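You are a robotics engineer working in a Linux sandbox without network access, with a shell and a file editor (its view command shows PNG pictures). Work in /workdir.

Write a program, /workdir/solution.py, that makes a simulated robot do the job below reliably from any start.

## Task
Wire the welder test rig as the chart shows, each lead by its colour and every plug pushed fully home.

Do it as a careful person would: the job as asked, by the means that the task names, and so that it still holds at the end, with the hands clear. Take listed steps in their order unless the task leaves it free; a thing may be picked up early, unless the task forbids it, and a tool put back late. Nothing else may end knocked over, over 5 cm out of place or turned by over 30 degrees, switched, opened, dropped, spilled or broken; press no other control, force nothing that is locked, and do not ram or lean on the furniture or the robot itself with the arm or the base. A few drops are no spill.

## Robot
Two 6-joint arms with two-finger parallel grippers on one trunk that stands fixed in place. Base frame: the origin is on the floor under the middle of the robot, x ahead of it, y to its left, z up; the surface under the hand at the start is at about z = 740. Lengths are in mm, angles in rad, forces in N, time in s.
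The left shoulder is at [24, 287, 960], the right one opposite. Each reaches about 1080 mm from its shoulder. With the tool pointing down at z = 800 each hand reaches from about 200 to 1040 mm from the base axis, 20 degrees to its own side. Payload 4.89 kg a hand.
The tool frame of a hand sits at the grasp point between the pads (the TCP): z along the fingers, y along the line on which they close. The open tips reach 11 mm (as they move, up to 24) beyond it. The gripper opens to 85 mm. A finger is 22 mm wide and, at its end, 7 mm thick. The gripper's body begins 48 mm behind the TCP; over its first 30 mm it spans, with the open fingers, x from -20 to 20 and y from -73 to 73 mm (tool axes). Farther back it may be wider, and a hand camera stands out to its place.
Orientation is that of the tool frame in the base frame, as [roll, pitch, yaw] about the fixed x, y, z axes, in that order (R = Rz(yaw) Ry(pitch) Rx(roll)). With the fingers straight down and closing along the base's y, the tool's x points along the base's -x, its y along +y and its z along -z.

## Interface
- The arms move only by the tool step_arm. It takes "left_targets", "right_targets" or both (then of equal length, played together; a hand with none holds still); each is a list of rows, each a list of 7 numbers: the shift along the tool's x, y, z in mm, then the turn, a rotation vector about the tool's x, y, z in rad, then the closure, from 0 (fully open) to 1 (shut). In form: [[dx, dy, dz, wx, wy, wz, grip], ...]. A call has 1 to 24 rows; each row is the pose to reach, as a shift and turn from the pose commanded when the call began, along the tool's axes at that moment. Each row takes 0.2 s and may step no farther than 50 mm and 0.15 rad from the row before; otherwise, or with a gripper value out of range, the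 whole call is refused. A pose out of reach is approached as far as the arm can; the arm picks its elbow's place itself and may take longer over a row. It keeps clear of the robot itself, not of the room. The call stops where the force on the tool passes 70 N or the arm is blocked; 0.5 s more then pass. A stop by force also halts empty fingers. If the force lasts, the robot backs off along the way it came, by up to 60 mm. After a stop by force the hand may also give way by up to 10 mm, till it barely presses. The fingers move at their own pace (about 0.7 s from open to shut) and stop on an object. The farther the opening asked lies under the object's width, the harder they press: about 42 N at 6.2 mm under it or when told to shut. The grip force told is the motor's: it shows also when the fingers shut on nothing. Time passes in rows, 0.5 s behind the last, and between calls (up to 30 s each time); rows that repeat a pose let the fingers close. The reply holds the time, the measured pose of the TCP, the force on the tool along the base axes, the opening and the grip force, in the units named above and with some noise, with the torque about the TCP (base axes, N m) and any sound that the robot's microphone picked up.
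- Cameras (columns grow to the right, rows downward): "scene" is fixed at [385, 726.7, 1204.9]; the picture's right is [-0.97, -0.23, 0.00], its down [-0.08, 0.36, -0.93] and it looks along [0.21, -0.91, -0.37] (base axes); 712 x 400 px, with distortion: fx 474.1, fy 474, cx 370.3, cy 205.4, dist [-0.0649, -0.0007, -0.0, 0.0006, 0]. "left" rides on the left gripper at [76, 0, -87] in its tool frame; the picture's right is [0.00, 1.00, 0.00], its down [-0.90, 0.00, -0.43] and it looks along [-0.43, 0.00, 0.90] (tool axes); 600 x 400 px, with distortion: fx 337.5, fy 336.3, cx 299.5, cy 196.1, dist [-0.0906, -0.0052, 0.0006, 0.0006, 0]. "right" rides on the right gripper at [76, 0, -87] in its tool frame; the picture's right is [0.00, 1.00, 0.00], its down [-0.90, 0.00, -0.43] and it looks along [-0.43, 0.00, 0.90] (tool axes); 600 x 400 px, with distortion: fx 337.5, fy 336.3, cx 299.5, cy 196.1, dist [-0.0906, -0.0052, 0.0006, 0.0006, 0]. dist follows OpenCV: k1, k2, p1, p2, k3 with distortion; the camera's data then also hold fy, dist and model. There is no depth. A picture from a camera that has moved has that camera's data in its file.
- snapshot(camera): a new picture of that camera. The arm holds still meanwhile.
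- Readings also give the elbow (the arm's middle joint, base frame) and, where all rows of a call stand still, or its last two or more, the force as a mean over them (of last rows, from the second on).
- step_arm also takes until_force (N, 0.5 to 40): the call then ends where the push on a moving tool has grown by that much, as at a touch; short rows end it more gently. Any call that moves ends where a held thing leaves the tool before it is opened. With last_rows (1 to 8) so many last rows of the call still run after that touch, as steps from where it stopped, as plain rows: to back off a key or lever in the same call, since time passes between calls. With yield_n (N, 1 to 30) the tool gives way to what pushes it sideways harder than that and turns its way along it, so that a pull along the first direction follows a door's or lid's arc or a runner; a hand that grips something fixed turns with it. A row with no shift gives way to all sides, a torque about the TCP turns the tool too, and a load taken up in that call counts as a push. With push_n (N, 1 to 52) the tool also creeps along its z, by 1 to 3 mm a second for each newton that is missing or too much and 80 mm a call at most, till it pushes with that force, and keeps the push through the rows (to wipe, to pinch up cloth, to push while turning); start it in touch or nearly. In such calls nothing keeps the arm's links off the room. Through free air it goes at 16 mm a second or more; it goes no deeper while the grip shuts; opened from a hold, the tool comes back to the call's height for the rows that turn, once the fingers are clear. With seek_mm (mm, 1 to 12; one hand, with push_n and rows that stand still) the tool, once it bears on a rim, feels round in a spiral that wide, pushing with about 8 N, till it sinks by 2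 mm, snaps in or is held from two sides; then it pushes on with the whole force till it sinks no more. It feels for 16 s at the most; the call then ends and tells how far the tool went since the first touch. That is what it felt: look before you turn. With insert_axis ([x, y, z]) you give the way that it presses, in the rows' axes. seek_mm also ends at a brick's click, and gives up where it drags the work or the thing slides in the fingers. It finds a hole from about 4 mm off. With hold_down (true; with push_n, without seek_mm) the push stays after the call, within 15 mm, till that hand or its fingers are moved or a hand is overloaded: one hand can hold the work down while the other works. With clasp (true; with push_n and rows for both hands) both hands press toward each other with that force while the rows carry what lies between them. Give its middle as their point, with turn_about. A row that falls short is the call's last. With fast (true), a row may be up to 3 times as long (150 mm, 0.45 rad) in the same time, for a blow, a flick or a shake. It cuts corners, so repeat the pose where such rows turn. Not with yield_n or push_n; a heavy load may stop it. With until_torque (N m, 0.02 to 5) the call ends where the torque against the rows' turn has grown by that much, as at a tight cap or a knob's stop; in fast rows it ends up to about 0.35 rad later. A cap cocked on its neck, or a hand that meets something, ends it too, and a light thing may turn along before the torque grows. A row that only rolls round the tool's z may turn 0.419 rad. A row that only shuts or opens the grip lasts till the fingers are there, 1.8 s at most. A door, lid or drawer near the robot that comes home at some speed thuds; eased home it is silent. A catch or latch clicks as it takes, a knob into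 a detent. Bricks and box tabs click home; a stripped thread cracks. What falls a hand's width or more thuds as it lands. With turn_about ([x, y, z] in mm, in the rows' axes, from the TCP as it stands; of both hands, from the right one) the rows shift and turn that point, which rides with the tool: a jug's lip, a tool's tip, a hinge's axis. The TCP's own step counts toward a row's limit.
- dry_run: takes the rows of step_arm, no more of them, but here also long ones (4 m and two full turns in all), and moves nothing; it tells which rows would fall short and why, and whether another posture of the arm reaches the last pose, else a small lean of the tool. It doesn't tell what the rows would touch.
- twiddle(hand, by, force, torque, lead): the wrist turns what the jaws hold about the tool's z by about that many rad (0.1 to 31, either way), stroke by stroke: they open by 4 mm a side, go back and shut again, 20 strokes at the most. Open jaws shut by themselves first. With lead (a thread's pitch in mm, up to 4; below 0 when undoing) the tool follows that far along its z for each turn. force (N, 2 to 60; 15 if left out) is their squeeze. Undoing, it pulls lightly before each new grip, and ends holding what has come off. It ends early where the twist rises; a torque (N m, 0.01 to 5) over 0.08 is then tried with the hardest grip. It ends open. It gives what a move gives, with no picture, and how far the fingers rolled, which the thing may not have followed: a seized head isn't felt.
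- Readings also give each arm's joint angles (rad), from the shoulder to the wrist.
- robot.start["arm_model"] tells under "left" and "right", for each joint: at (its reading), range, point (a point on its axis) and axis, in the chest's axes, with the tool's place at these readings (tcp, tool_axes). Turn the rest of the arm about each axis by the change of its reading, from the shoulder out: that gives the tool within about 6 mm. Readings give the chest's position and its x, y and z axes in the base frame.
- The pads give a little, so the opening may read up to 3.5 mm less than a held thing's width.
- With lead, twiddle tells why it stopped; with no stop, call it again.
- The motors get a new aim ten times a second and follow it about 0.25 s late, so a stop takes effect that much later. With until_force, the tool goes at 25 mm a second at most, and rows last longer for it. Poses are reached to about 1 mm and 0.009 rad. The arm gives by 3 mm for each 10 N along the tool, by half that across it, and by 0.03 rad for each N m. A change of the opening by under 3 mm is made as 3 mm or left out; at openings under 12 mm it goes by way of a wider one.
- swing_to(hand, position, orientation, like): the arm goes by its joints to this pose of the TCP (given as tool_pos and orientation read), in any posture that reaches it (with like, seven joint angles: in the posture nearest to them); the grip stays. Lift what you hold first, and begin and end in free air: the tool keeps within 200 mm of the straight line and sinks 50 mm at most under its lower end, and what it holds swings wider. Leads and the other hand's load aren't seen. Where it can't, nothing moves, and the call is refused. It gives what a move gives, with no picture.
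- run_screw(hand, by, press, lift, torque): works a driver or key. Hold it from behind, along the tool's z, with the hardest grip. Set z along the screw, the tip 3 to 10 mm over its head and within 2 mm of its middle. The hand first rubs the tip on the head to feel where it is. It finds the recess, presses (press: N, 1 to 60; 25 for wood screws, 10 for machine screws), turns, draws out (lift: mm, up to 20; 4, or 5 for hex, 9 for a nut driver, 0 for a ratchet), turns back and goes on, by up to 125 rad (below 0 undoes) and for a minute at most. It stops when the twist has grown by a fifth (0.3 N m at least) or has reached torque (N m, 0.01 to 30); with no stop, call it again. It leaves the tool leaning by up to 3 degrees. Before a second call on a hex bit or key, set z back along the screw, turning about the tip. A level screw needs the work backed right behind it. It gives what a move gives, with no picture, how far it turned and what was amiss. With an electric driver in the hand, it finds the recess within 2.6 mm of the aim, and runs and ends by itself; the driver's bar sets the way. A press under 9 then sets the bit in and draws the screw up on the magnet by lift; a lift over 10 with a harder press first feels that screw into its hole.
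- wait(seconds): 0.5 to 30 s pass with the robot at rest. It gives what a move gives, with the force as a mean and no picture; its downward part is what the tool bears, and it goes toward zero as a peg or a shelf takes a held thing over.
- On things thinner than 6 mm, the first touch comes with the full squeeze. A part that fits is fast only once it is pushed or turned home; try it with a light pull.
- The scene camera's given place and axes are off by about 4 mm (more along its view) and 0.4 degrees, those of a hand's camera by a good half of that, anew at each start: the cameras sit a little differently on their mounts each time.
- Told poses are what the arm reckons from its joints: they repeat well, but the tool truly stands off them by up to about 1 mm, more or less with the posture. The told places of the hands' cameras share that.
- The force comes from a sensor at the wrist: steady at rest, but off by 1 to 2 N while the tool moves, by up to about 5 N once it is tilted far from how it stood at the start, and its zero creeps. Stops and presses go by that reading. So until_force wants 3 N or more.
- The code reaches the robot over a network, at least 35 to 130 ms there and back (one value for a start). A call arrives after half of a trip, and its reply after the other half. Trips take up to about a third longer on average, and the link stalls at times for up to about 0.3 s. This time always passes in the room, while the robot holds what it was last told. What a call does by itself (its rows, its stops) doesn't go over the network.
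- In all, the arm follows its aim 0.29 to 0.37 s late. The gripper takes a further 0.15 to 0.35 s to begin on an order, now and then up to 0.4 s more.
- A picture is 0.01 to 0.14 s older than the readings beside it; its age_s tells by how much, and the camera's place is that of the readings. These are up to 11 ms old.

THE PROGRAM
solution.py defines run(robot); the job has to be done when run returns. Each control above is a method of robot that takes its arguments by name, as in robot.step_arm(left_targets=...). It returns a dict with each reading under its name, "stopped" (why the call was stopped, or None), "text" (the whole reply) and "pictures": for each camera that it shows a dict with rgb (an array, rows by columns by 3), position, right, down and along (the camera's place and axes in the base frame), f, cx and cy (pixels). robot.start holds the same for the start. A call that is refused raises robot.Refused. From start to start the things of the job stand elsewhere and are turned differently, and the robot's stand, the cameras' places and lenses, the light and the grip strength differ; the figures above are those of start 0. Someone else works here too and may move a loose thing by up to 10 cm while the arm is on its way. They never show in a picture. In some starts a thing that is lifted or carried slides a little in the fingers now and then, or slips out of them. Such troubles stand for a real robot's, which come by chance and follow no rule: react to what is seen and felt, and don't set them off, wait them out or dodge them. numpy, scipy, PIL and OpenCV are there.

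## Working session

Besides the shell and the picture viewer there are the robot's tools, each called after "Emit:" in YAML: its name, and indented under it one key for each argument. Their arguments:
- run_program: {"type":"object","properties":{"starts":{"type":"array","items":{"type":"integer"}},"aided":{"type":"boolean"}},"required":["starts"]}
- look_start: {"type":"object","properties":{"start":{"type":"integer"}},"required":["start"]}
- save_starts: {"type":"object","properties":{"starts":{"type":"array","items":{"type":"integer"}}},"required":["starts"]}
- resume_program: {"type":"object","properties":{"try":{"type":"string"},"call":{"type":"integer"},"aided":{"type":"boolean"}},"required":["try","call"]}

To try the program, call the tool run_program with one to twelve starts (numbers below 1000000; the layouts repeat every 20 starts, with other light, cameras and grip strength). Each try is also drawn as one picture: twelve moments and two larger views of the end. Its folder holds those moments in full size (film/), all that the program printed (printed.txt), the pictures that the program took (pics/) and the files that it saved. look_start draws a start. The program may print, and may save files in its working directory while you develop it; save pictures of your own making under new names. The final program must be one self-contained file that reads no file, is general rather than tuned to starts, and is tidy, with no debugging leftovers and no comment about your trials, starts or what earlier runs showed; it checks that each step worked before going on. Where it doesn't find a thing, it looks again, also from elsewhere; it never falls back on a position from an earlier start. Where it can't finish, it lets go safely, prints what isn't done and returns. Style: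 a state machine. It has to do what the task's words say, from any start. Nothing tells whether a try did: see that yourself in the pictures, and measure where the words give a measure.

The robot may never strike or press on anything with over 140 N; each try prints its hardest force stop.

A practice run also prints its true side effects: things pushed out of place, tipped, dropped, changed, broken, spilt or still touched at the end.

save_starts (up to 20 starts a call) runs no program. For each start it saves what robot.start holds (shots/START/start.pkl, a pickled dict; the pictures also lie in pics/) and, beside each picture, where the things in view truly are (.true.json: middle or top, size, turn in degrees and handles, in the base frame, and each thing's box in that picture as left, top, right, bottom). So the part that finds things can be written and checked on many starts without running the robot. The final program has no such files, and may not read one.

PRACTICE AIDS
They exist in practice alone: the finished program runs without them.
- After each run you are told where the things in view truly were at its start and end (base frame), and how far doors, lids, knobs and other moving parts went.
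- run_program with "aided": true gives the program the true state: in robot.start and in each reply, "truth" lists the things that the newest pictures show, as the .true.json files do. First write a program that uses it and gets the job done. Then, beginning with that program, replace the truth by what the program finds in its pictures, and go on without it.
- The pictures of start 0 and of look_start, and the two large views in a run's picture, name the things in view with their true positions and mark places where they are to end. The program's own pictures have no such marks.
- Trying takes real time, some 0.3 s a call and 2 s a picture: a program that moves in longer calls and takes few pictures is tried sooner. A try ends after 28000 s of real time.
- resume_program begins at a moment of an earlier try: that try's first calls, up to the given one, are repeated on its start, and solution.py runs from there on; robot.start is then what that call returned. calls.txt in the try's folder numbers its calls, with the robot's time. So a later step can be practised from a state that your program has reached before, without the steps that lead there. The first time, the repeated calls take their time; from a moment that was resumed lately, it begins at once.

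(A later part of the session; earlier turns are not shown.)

Emit:
run_program:
  starts: [4210,4331,4452,4573,4694,4815,4936,5057,5178,5299]
  aided: false

```text
start 4210: the program ran to its end; ended at 788 s after 487 calls; force stops 0; side effects: none; picture: runs/017_start4210/film.png
truly, at the start (base frame, mm): red test lead middle [525.0, 2.0, 743.0]; red test plug middle [639.0, 25.0, 747.0], turned -100.0 degrees; red test plug middle [624.0, -59.0, 748.0], turned -101.0 degrees; blue test lead middle [535.0, 132.0, 743.0]; blue test plug middle [646.0, 164.0, 747.0], turned -96.0 degrees; blue test plug middle [638.0, 79.0, 747.0], turned -96.0 degrees; green test lead middle [587.0, -257.0, 743.0]; green test plug middle [694.0, -212.0, 747.0], turned -89.0 degrees; green test plug middle [696.0, -298.0, 747.0], turned -89.0 degrees; white test lead middle [608.0, -87.0, 744.0]; white test plug middle [711.0, -30.0, 747.0], turned -83.0 degrees; white test plug middle [720.0, -116.0, 747.0], turned -83.0 degrees; yellow test lead middle [622.0, -141.0, 743.0]; yellow test plug middle [715.0, -73.0, 747.0], turned -76.0 degrees; yellow test plug middle [737.0, -156.0, 747.0], turned -76.0 degrees
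truly, at the end (base frame, mm): red test lead middle [688.0, 84.0, 767.0]; red test plug middle [781.0, 193.0, 782.0], turned -90.0 degrees; red test plug middle [781.0, -25.0, 782.0], turned -90.0 degrees; blue test lead middle [677.0, 78.0, 761.0]; blue test plug middle [781.0, 137.0, 782.0], turned -90.0 degrees; blue test plug middle [781.0, 20.0, 782.0], turned -90.0 degrees; green test lead middle [688.0, -265.0, 760.0]; green test plug middle [781.0, -160.0, 782.0], turned -90.0 degrees; green test plug middle [781.0, -370.0, 782.0], turned -90.0 degrees; white test lead middle [684.0, -165.0, 761.0]; white test plug middle [781.0, -70.0, 782.0], turned -90.0 degrees; white test plug middle [781.0, -260.0, 782.0], turned -90.0 degrees; yellow test lead middle [686.0, -215.0, 761.0]; yellow test plug middle [781.0, -115.0, 782.0], turned -90.0 degrees; yellow test plug middle [781.0, -315.0, 782.0], turned -90.0 degrees; knurled nut middle [700.0, 565.0, 746.0], turned -90.0 degrees
Chart: L red, N blue, 1 blue, 2 red, 3 white, 4 yellow, 5 green, PROBE white, FLASH yellow, EARTH green
A green plug is in EARTH.
A yellow plug is in FLASH.
A green plug is in 5.
A blue plug is in 1.
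A blue plug is in N.
A white plug is in PROBE.
A red plug is in 2.
A yellow plug is in 4.
A red plug is in L.
A white plug is in 3.
The rig is wired as the chart shows.

start 4331: the program ran to its end; ended at 769 s after 528 calls; force stops 0; side effects: none; picture: runs/017_start4331/film.png
truly, at the start (base frame, mm): red test lead middle [640.0, 182.0, 743.0]; red test plug middle [732.0, 249.0, 747.0], turned -72.0 degrees; red test plug middle [758.0, 167.0, 747.0], turned -72.0 degrees; blue test lead middle [609.0, 356.0, 743.0]; blue test plug middle [698.0, 431.0, 747.0], turned -71.0 degrees; blue test plug middle [725.0, 350.0, 747.0], turned -71.0 degrees; green test lead middle [541.0, -188.0, 743.0]; green test plug middle [654.0, -161.0, 747.0], turned -98.0 degrees; green test plug middle [642.0, -246.0, 747.0], turned -98.0 degrees; white test lead middle [567.0, 91.0, 743.0]; white test plug middle [674.0, 135.0, 747.0], turned -90.0 degrees; white test plug middle [675.0, 49.0, 747.0], turned -90.0 degrees; yellow test lead middle [628.0, -27.0, 743.0]; yellow test plug middle [741.0, -3.0, 747.0], turned -100.0 degrees; yellow test plug middle [727.0, -88.0, 747.0], turned -100.0 degrees; cotton wiping cloth middle [723.0, -523.0, 758.0], its own corners [[677.0, -519.0, 741.0], [730.0, -633.0, 756.0], [665.0, -562.0, 777.0], [798.0, -397.0, 743.0]], 22% lying open
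truly, at the end (base frame, mm): red test lead middle [690.0, 237.0, 761.0]; red test plug middle [782.0, 343.0, 782.0], turned -90.0 degrees; red test plug middle [781.0, 125.0, 781.0], turned -90.0 degrees; blue test lead middle [677.0, 227.0, 762.0]; blue test plug middle [781.0, 287.0, 782.0], turned -90.0 degrees; blue test plug middle [782.0, 170.0, 782.0], turned -90.0 degrees; green test lead middle [687.0, -114.0, 764.0]; green test plug middle [781.0, -10.0, 782.0], turned -89.0 degrees; white test lead middle [683.0, -16.0, 765.0]; white test plug middle [781.0, 80.0, 782.0], turned -90.0 degrees; white test plug middle [781.0, -110.0, 782.0], turned -90.0 degrees; yellow test lead middle [686.0, -63.0, 763.0]; yellow test plug middle [781.0, 35.0, 782.0], turned -90.0 degrees; yellow test plug middle [781.0, -165.0, 782.0], turned -90.0 degrees; cotton wiping cloth middle [723.0, -523.0, 758.0], its own corners [[677.0, -519.0, 741.0], [730.0, -633.0, 756.0], [665.0, -562.0, 777.0], [798.0, -397.0, 743.0]], 22% lying open
Chart: L red, N blue, 1 blue, 2 red, 3 white, 4 yellow, 5 green, PROBE white, FLASH yellow, EARTH green
A red plug is in L.
A yellow plug is in 4.
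A green plug is in 5.
A yellow plug is in FLASH.
A green plug is in EARTH.
A white plug is in PROBE.
A white plug is in 3.
A red plug is in 2.
A blue plug is in 1.
A blue plug is in N.
The rig is wired as the chart shows.

start 4452: the program ran to its end; ended at 792 s after 506 calls; force stops 0; side effects: none; picture: runs/017_start4452/film.png
truly, at the start (base frame, mm): red test lead middle [525.0, 133.0, 743.0]; red test plug middle [640.0, 152.0, 747.0], turned -102.0 degrees; red test plug middle [622.0, 68.0, 747.0], turned -102.0 degrees; blue test lead middle [428.0, 141.0, 743.0]; blue test plug middle [536.0, 188.0, 747.0], turned -88.0 degrees; blue test plug middle [537.0, 97.0, 747.0], turned -90.0 degrees; green test lead middle [502.0, -366.0, 743.0]; green test plug middle [567.0, -270.0, 747.0], turned -56.0 degrees; green test plug middle [615.0, -341.0, 747.0], turned -56.0 degrees; white test lead middle [513.0, 9.0, 743.0]; white test plug middle [629.0, 17.0, 747.0], turned -108.0 degrees; white test plug middle [602.0, -65.0, 747.0], turned -108.0 degrees; yellow test lead middle [461.0, -128.0, 743.0]; yellow test plug middle [577.0, -114.0, 747.0], turned -105.0 degrees; yellow test plug middle [555.0, -197.0, 747.0], turned -105.0 degrees
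truly, at the end (base frame, mm): red test lead middle [590.0, 135.0, 761.0]; red test plug middle [682.0, 243.0, 782.0], turned -90.0 degrees; red test plug middle [681.0, 25.0, 782.0], turned -90.0 degrees; blue test lead middle [577.0, 127.0, 761.0]; blue test plug middle [682.0, 187.0, 782.0], turned -90.0 degrees; blue test plug middle [681.0, 70.0, 782.0], turned -90.0 degrees; green test lead middle [587.0, -216.0, 765.0]; green test plug middle [681.0, -110.0, 782.0], turned -90.0 degrees; green test plug middle [681.0, -320.0, 782.0], turned -90.0 degrees; white test lead middle [597.0, -90.0, 767.0]; white test plug middle [681.0, -20.0, 782.0], turned -91.0 degrees; white test plug middle [681.0, -210.0, 782.0], turned -90.0 degrees; yellow test lead middle [620.0, -140.0, 797.0]; yellow test plug middle [681.0, -65.0, 782.0], turned -90.0 degrees; cotton wiping cloth middle [623.0, -623.0, 758.0], its own corners [[577.0, -619.0, 741.0], [630.0, -733.0, 756.0], [565.0, -662.0, 777.0], [698.0, -497.0, 743.0]], 22% lying open
Chart: L red, N blue, 1 blue, 2 red, 3 white, 4 yellow, 5 green, PROBE white, FLASH yellow, EARTH green
A red plug is in L.
A yellow plug is in FLASH.
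A green plug is in EARTH.
A white plug is in PROBE.
A yellow plug is in 4.
A white plug is in 3.
A red plug is in 2.
A blue plug is in 1.
A green plug is in 5.
A blue plug is in N.
The rig is wired as the chart shows.

start 4573: the program ran to its end; ended at 758 s after 477 calls; force stops 0; side effects: none; picture: runs/017_start4573/film.png
truly, at the start (base frame, mm): red test lead middle [533.0, 250.0, 743.0]; red test plug middle [649.0, 257.0, 747.0], turned -108.0 degrees; red test plug middle [622.0, 175.0, 747.0], turned -108.0 degrees; blue test lead middle [448.0, 286.0, 740.0]; blue test plug middle [563.0, 305.0, 747.0], turned -102.0 degrees; blue test plug middle [545.0, 223.0, 748.0], turned -101.0 degrees; green test lead middle [572.0, -266.0, 743.0]; green test plug middle [663.0, -193.0, 747.0], turned -73.0 degrees; green test plug middle [688.0, -276.0, 747.0], turned -73.0 degrees; white test lead middle [606.0, 115.0, 748.0]; white test plug middle [698.0, 196.0, 747.0], turned -81.0 degrees; white test plug middle [712.0, 111.0, 747.0], turned -81.0 degrees; yellow test lead middle [589.0, 38.0, 743.0]; yellow test plug middle [705.0, 35.0, 747.0], turned -113.0 degrees; yellow test plug middle [672.0, -44.0, 747.0], turned -113.0 degrees
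truly, at the end (base frame, mm): red test lead middle [639.0, 235.0, 761.0]; red test plug middle [731.0, 343.0, 782.0], turned -90.0 degrees; red test plug middle [731.0, 125.0, 782.0], turned -90.0 degrees; blue test lead middle [627.0, 227.0, 761.0]; blue test plug middle [731.0, 287.0, 782.0], turned -90.0 degrees; blue test plug middle [731.0, 170.0, 782.0], turned -90.0 degrees; green test lead middle [637.0, -114.0, 765.0]; green test plug middle [731.0, -10.0, 782.0], turned -90.0 degrees; green test plug middle [731.0, -220.0, 782.0], turned -90.0 degrees; white test lead middle [637.0, -25.0, 765.0]; white test plug middle [731.0, 80.0, 782.0], turned -90.0 degrees; white test plug middle [731.0, -110.0, 782.0], turned -90.0 degrees; yellow test lead middle [635.0, -65.0, 763.0]; yellow test plug middle [731.0, 35.0, 782.0], turned -90.0 degrees; yellow test plug middle [731.0, -165.0, 782.0], turned -90.0 degrees; cotton wiping cloth middle [673.0, -523.0, 758.0], its own corners [[627.0, -519.0, 741.0], [680.0, -633.0, 756.0], [615.0, -562.0, 777.0], [748.0, -397.0, 743.0]], 22% lying open
Chart: L red, N blue, 1 blue, 2 red, 3 white, 4 yellow, 5 green, PROBE white, FLASH yellow, EARTH green
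A white plug is in PROBE.
A red plug is in L.
A red plug is in 2.
A blue plug is in 1.
A yellow plug is in FLASH.
A white plug is in 3.
A yellow plug is in 4.
A green plug is in 5.
A green plug is in EARTH.
A blue plug is in N.
The rig is wired as the chart shows.

start 4694: the program ran to its end; ended at 849 s after 514 calls; force stops 0; side effects: none; picture: runs/017_start4694/film.png
truly, at the start (base frame, mm): red test lead middle [686.0, 17.0, 743.0]; red test plug middle [792.0, 64.0, 747.0], turned -88.0 degrees; red test plug middle [795.0, -22.0, 747.0], turned -88.0 degrees; blue test lead middle [655.0, 108.0, 743.0]; blue test plug middle [736.0, 191.0, 747.0], turned -66.0 degrees; blue test plug middle [771.0, 113.0, 747.0], turned -66.0 degrees; green test lead middle [667.0, -464.0, 743.0]; green test plug middle [766.0, -403.0, 747.0], turned -80.0 degrees; green test plug middle [780.0, -488.0, 747.0], turned -80.0 degrees; white test lead middle [683.0, -84.0, 743.0]; white test plug middle [801.0, -80.0, 747.0], turned -109.0 degrees; white test plug middle [769.0, -161.0, 747.0], turned -110.0 degrees; yellow test lead middle [604.0, -121.0, 744.0]; yellow test plug middle [718.0, -130.0, 747.0], turned -113.0 degrees; yellow test plug middle [691.0, -194.0, 747.0], turned -111.0 degrees
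truly, at the end (base frame, mm): red test lead middle [740.0, 34.0, 761.0]; red test plug middle [831.0, 143.0, 782.0], turned -90.0 degrees; red test plug middle [831.0, -75.0, 782.0], turned -90.0 degrees; blue test lead middle [727.0, 28.0, 761.0]; blue test plug middle [831.0, 87.0, 782.0], turned -90.0 degrees; blue test plug middle [831.0, -30.0, 782.0], turned -90.0 degrees; green test lead middle [738.0, -314.0, 760.0]; green test plug middle [831.0, -210.0, 782.0], turned -90.0 degrees; green test plug middle [831.0, -420.0, 782.0], turned -90.0 degrees; white test lead middle [734.0, -218.0, 761.0]; white test plug middle [831.0, -120.0, 782.0], turned -90.0 degrees; white test plug middle [831.0, -310.0, 782.0], turned -90.0 degrees; yellow test lead middle [736.0, -261.0, 764.0]; yellow test plug middle [831.0, -165.0, 782.0], turned -90.0 degrees; yellow test plug middle [831.0, -365.0, 782.0], turned -90.0 degrees; knurled nut middle [750.0, 515.0, 746.0], turned -90.0 degrees
Chart: L red, N blue, 1 blue, 2 red, 3 white, 4 yellow, 5 green, PROBE white, FLASH yellow, EARTH green
A green plug is in 5.
A green plug is in EARTH.
A yellow plug is in FLASH.
A white plug is in PROBE.
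A white plug is in 3.
A red plug is in 2.
A red plug is in L.
A yellow plug is in 4.
A blue plug is in 1.
A blue plug is in N.
The rig is wired as the chart shows.

start 4815: the program ran to its end; ended at 720 s after 482 calls; force stops 0; side effects: none; picture: runs/017_start4815/film.png
truly, at the start (base frame, mm): red test lead middle [467.0, -24.0, 744.0]; red test plug middle [578.0, 10.0, 747.0], turned -95.0 degrees; red test plug middle [571.0, -76.0, 747.0], turned -95.0 degrees; blue test lead middle [499.0, 228.0, 743.0]; blue test plug middle [616.0, 228.0, 747.0], turned -112.0 degrees; blue test plug middle [584.0, 148.0, 747.0], turned -112.0 degrees; green test lead middle [481.0, -391.0, 743.0]; green test plug middle [548.0, -295.0, 747.0], turned -57.0 degrees; green test plug middle [595.0, -367.0, 747.0], turned -57.0 degrees; white test lead middle [461.0, -66.0, 743.0]; white test plug middle [570.0, -24.0, 747.0], turned -90.0 degrees; white test plug middle [568.0, -110.0, 747.0], turned -91.0 degrees; yellow test lead middle [519.0, -268.0, 743.0]; yellow test plug middle [629.0, -232.0, 747.0], turned -94.0 degrees; yellow test plug middle [624.0, -318.0, 747.0], turned -94.0 degrees
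truly, at the end (base frame, mm): red test lead middle [588.0, 83.0, 766.0]; red test plug middle [681.0, 193.0, 782.0], turned -90.0 degrees; red test plug middle [681.0, -25.0, 782.0], turned -90.0 degrees; blue test lead middle [577.0, 78.0, 760.0]; blue test plug middle [681.0, 137.0, 782.0], turned -90.0 degrees; blue test plug middle [681.0, 20.0, 782.0], turned -90.0 degrees; green test lead middle [588.0, -258.0, 763.0]; green test plug middle [681.0, -160.0, 782.0], turned -90.0 degrees; green test plug middle [681.0, -370.0, 782.0], turned -90.0 degrees; white test lead middle [584.0, -165.0, 761.0]; white test plug middle [681.0, -70.0, 782.0], turned -90.0 degrees; white test plug middle [681.0, -260.0, 782.0], turned -91.0 degrees; yellow test lead middle [588.0, -228.0, 762.0]; yellow test plug middle [681.0, -115.0, 782.0], turned -90.0 degrees; yellow test plug middle [681.0, -315.0, 782.0], turned -90.0 degrees; cotton wiping cloth middle [623.0, -673.0, 758.0], its own corners [[577.0, -669.0, 741.0], [630.0, -783.0, 756.0], [565.0, -712.0, 777.0], [698.0, -547.0, 743.0]], 22% lying open
Chart: L red, N blue, 1 blue, 2 red, 3 white, 4 yellow, 5 green, PROBE white, FLASH yellow, EARTH green
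A blue plug is in 1.
A blue plug is in N.
A green plug is in EARTH.
A green plug is in 5.
A yellow plug is in FLASH.
A yellow plug is in 4.
A white plug is in PROBE.
A white plug is in 3.
A red plug is in L.
A red plug is in 2.
The rig is wired as the chart shows.

start 4936: the program ran to its end; ended at 741 s after 492 calls; force stops 0; side effects: none; picture: runs/017_start4936/film.png
truly, at the start (base frame, mm): red test lead middle [527.0, -22.0, 743.0]; red test plug middle [613.0, 56.0, 747.0], turned -69.0 degrees; red test plug middle [643.0, -24.0, 747.0], turned -69.0 degrees; blue test lead middle [572.0, 219.0, 743.0]; blue test plug middle [687.0, 199.0, 747.0], turned -122.0 degrees; blue test plug middle [642.0, 125.0, 747.0], turned -122.0 degrees; green test lead middle [556.0, -258.0, 743.0]; green test plug middle [672.0, -244.0, 747.0], turned -105.0 degrees; green test plug middle [650.0, -327.0, 747.0], turned -105.0 degrees; white test lead middle [644.0, 64.0, 743.0]; white test plug middle [759.0, 47.0, 747.0], turned -120.0 degrees; white test plug middle [715.0, -27.0, 747.0], turned -120.0 degrees; yellow test lead middle [610.0, -113.0, 743.0]; yellow test plug middle [724.0, -91.0, 747.0], turned -101.0 degrees; yellow test plug middle [708.0, -176.0, 747.0], turned -101.0 degrees
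truly, at the end (base frame, mm): red test lead middle [688.0, 134.0, 766.0]; red test plug middle [781.0, 243.0, 782.0], turned -90.0 degrees; red test plug middle [781.0, 25.0, 782.0], turned -91.0 degrees; blue test lead middle [677.0, 129.0, 761.0]; blue test plug middle [782.0, 187.0, 782.0], turned -90.0 degrees; blue test plug middle [781.0, 70.0, 782.0], turned -90.0 degrees; green test lead middle [687.0, -214.0, 762.0]; green test plug middle [781.0, -110.0, 782.0], turned -90.0 degrees; green test plug middle [781.0, -320.0, 782.0], turned -90.0 degrees; white test lead middle [684.0, -114.0, 762.0]; white test plug middle [781.0, -20.0, 782.0], turned -90.0 degrees; yellow test lead middle [686.0, -164.0, 761.0]; yellow test plug middle [781.0, -65.0, 782.0], turned -90.0 degrees; cotton wiping cloth middle [723.0, -623.0, 758.0], its own corners [[677.0, -619.0, 741.0], [730.0, -733.0, 756.0], [665.0, -662.0, 777.0], [798.0, -497.0, 743.0]], 22% lying open
Chart: L red, N blue, 1 blue, 2 red, 3 white, 4 yellow, 5 green, PROBE white, FLASH yellow, EARTH green
A yellow plug is in 4.
A green plug is in 5.
A yellow plug is in FLASH.
A green plug is in EARTH.
A blue plug is in N.
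A white plug is in PROBE.
A blue plug is in 1.
A white plug is in 3.
A red plug is in L.
A red plug is in 2.
The rig is wired as the chart shows.

start 5057: the program ran to its end; ended at 722 s after 467 calls; force stops 0; side effects: none; picture: runs/017_start5057/film.png
truly, at the start (base frame, mm): red test lead middle [646.0, 191.0, 743.0]; red test plug middle [748.0, 248.0, 747.0], turned -82.0 degrees; red test plug middle [759.0, 163.0, 747.0], turned -82.0 degrees; blue test lead middle [613.0, 333.0, 743.0]; blue test plug middle [700.0, 411.0, 747.0], turned -70.0 degrees; blue test plug middle [729.0, 330.0, 747.0], turned -70.0 degrees; green test lead middle [670.0, -226.0, 743.0]; green test plug middle [761.0, -153.0, 747.0], turned -73.0 degrees; green test plug middle [785.0, -236.0, 747.0], turned -73.0 degrees; white test lead middle [688.0, 24.0, 743.0]; white test plug middle [762.0, 113.0, 747.0], turned -61.0 degrees; white test plug middle [803.0, 38.0, 747.0], turned -61.0 degrees; yellow test lead middle [584.0, 6.0, 743.0]; yellow test plug middle [670.0, 84.0, 747.0], turned -69.0 degrees; yellow test plug middle [701.0, 5.0, 748.0], turned -70.0 degrees
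truly, at the end (base frame, mm): red test lead middle [739.0, 235.0, 761.0]; red test plug middle [831.0, 343.0, 782.0], turned -90.0 degrees; red test plug middle [831.0, 125.0, 782.0], turned -90.0 degrees; blue test lead middle [727.0, 227.0, 761.0]; blue test plug middle [831.0, 287.0, 782.0], turned -90.0 degrees; blue test plug middle [831.0, 170.0, 782.0], turned -90.0 degrees; green test lead middle [738.0, -114.0, 760.0]; green test plug middle [831.0, -10.0, 782.0], turned -90.0 degrees; green test plug middle [831.0, -220.0, 782.0], turned -90.0 degrees; white test lead middle [735.0, -16.0, 761.0]; white test plug middle [831.0, 80.0, 782.0], turned -90.0 degrees; white test plug middle [831.0, -110.0, 782.0], turned -90.0 degrees; yellow test lead middle [735.0, -66.0, 764.0]; yellow test plug middle [831.0, 35.0, 782.0], turned -90.0 degrees; yellow test plug middle [831.0, -165.0, 782.0], turned -90.0 degrees
Chart: L red, N blue, 1 blue, 2 red, 3 white, 4 yellow, 5 green, PROBE white, FLASH yellow, EARTH green
A green plug is in EARTH.
A green plug is in 5.
A red plug is in L.
A yellow plug is in FLASH.
A red plug is in 2.
A white plug is in PROBE.
A yellow plug is in 4.
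A white plug is in 3.
A blue plug is in 1.
A blue plug is in N.
The rig is wired as the chart shows.

start 5178: the program ran to its end; ended at 767 s after 507 calls; force stops 0; side effects: none; picture: runs/017_start5178/film.png
truly, at the start (base frame, mm): red test lead middle [591.0, 140.0, 743.0]; red test plug middle [695.0, 191.0, 747.0], turned -85.0 degrees; red test plug middle [703.0, 106.0, 747.0], turned -85.0 degrees; blue test lead middle [521.0, 262.0, 742.0]; blue test plug middle [619.0, 325.0, 747.0], turned -79.0 degrees; blue test plug middle [635.0, 241.0, 747.0], turned -79.0 degrees; green test lead middle [603.0, -210.0, 743.0]; green test plug middle [719.0, -200.0, 747.0], turned -107.0 degrees; green test plug middle [694.0, -282.0, 747.0], turned -107.0 degrees; white test lead middle [569.0, 48.0, 744.0]; white test plug middle [685.0, 60.0, 747.0], turned -106.0 degrees; white test plug middle [662.0, -24.0, 748.0], turned -107.0 degrees; yellow test lead middle [609.0, -53.0, 743.0]; yellow test plug middle [723.0, -73.0, 747.0], turned -121.0 degrees; yellow test plug middle [678.0, -146.0, 747.0], turned -122.0 degrees
truly, at the end (base frame, mm): red test lead middle [689.0, 184.0, 761.0]; red test plug middle [781.0, 293.0, 782.0], turned -90.0 degrees; red test plug middle [781.0, 75.0, 782.0], turned -90.0 degrees; blue test lead middle [677.0, 178.0, 761.0]; blue test plug middle [782.0, 237.0, 782.0], turned -90.0 degrees; blue test plug middle [781.0, 120.0, 782.0], turned -90.0 degrees; green test lead middle [687.0, -162.0, 765.0]; green test plug middle [781.0, -60.0, 782.0], turned -90.0 degrees; green test plug middle [781.0, -270.0, 782.0], turned -90.0 degrees; white test lead middle [684.0, -64.0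, 762.0]; white test plug middle [781.0, 30.0, 782.0], turned -90.0 degrees; white test plug middle [781.0, -160.0, 782.0], turned -90.0 degrees; yellow test lead middle [686.0, -116.0, 760.0]; yellow test plug middle [781.0, -15.0, 782.0], turned -90.0 degrees; yellow test plug middle [781.0, -215.0, 782.0], turned -90.0 degrees; cotton wiping cloth middle [723.0, -573.0, 758.0], its own corners [[677.0, -569.0, 741.0], [730.0, -683.0, 756.0], [665.0, -612.0, 777.0], [798.0, -447.0, 743.0]], 22% lying open
Chart: L red, N blue, 1 blue, 2 red, 3 white, 4 yellow, 5 green, PROBE white, FLASH yellow, EARTH green
A red plug is in L.
A red plug is in 2.
A yellow plug slipped out of the fingers.
A blue plug is in 1.
A blue plug is in N.
A yellow plug is in FLASH.
A white plug is in 3.
A white plug is in PROBE.
A yellow plug is in 4.
A green plug is in EARTH.
A green plug is in 5.
The rig is wired as the chart shows.

start 5299: the program ran to its end; ended at 722 s after 458 calls; force stops 0; side effects: none; picture: runs/017_start5299/film.png
truly, at the start (base frame, mm): red test lead middle [486.0, 67.0, 743.0]; red test plug middle [569.0, 148.0, 747.0], turned -67.0 degrees; red test plug middle [602.0, 69.0, 747.0], turned -67.0 degrees; blue test lead middle [466.0, 273.0, 743.0]; blue test plug middle [571.0, 323.0, 747.0], turned -86.0 degrees; blue test plug middle [577.0, 237.0, 747.0], turned -86.0 degrees; green test lead middle [476.0, -310.0, 743.0]; green test plug middle [574.0, -246.0, 747.0], turned -79.0 degrees; green test plug middle [590.0, -330.0, 747.0], turned -79.0 degrees; white test lead middle [543.0, -8.0, 747.0]; white test plug middle [656.0, 18.0, 747.0], turned -101.0 degrees; white test plug middle [639.0, -66.0, 747.0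], turned -101.0 degrees; yellow test lead middle [424.0, -100.0, 742.0]; yellow test plug middle [521.0, -36.0, 747.0], turned -78.0 degrees; yellow test plug middle [539.0, -120.0, 747.0], turned -78.0 degrees
truly, at the end (base frame, mm): red test lead middle [590.0, 134.0, 761.0]; red test plug middle [682.0, 243.0, 782.0], turned -90.0 degrees; red test plug middle [681.0, 25.0, 782.0], turned -90.0 degrees; blue test lead middle [577.0, 128.0, 761.0]; blue test plug middle [681.0, 187.0, 782.0], turned -90.0 degrees; blue test plug middle [681.0, 70.0, 782.0], turned -90.0 degrees; green test lead middle [588.0, -215.0, 761.0]; green test plug middle [681.0, -110.0, 782.0], turned -89.0 degrees; green test plug middle [681.0, -320.0, 782.0], turned -90.0 degrees; white test lead middle [585.0, -116.0, 761.0]; white test plug middle [681.0, -20.0, 782.0], turned -90.0 degrees; white test plug middle [681.0, -210.0, 782.0], turned -90.0 degrees; yellow test lead middle [586.0, -166.0, 761.0]; yellow test plug middle [681.0, -65.0, 782.0], turned -90.0 degrees; knurled nut middle [600.0, 615.0, 746.0], turned -90.0 degrees; cotton wiping cloth middle [623.0, -623.0, 758.0], its own corners [[577.0, -619.0, 741.0], [630.0, -733.0, 756.0], [565.0, -662.0, 777.0], [698.0, -497.0, 743.0]], 22% lying open
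Chart: L red, N blue, 1 blue, 2 red, 3 white, 4 yellow, 5 green, PROBE white, FLASH yellow, EARTH green
A red plug is in L.
A green plug is in EARTH.
A green plug is in 5.
A yellow plug is in FLASH.
A white plug is in PROBE.
A yellow plug is in 4.
A red plug is in 2.
A blue plug is in 1.
A blue plug is in N.
A white plug is in 3.
The rig is wired as the chart shows.
```

```bash
cd /workdir; python3 - <<'E'
import glob
from PIL import Image, ImageDraw
starts=[4331,4452,4936,5299]
W=Image.new('RGB',(1800,400*len(starts)))
for r,s in enumerate(starts):
    fs=sorted(glob.glob(f'runs/017_start{s}/pics/*.png'))[-3:]
    print(s,fs)
    for c,f in enumerate(fs):
        im=Image.open(f).convert('RGB').resize((600,400))
        ImageDraw.Draw(im).text((5,5),f.split('/')[1]+' '+f.split('/')[-1],fill=(255,255,0))
        W.paste(im,(600*c,400*r))
W.save('dev/end017.png')
E
```

```text
4331 ['runs/017_start4331/pics/572_left.png', 'runs/017_start4331/pics/574_left.png', 'runs/017_start4331/pics/577_right.png']
4452 ['runs/017_start4452/pics/552_left.png', 'runs/017_start4452/pics/555_right.png', 'runs/017_start4452/pics/557_right.png']
4936 ['runs/017_start4936/pics/535_left.png', 'runs/017_start4936/pics/539_right.png', 'runs/017_start4936/pics/541_right.png']
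5299 ['runs/017_start5299/pics/502_left.png', 'runs/017_start5299/pics/505_right.png', 'runs/017_start5299/pics/507_right.png']
```

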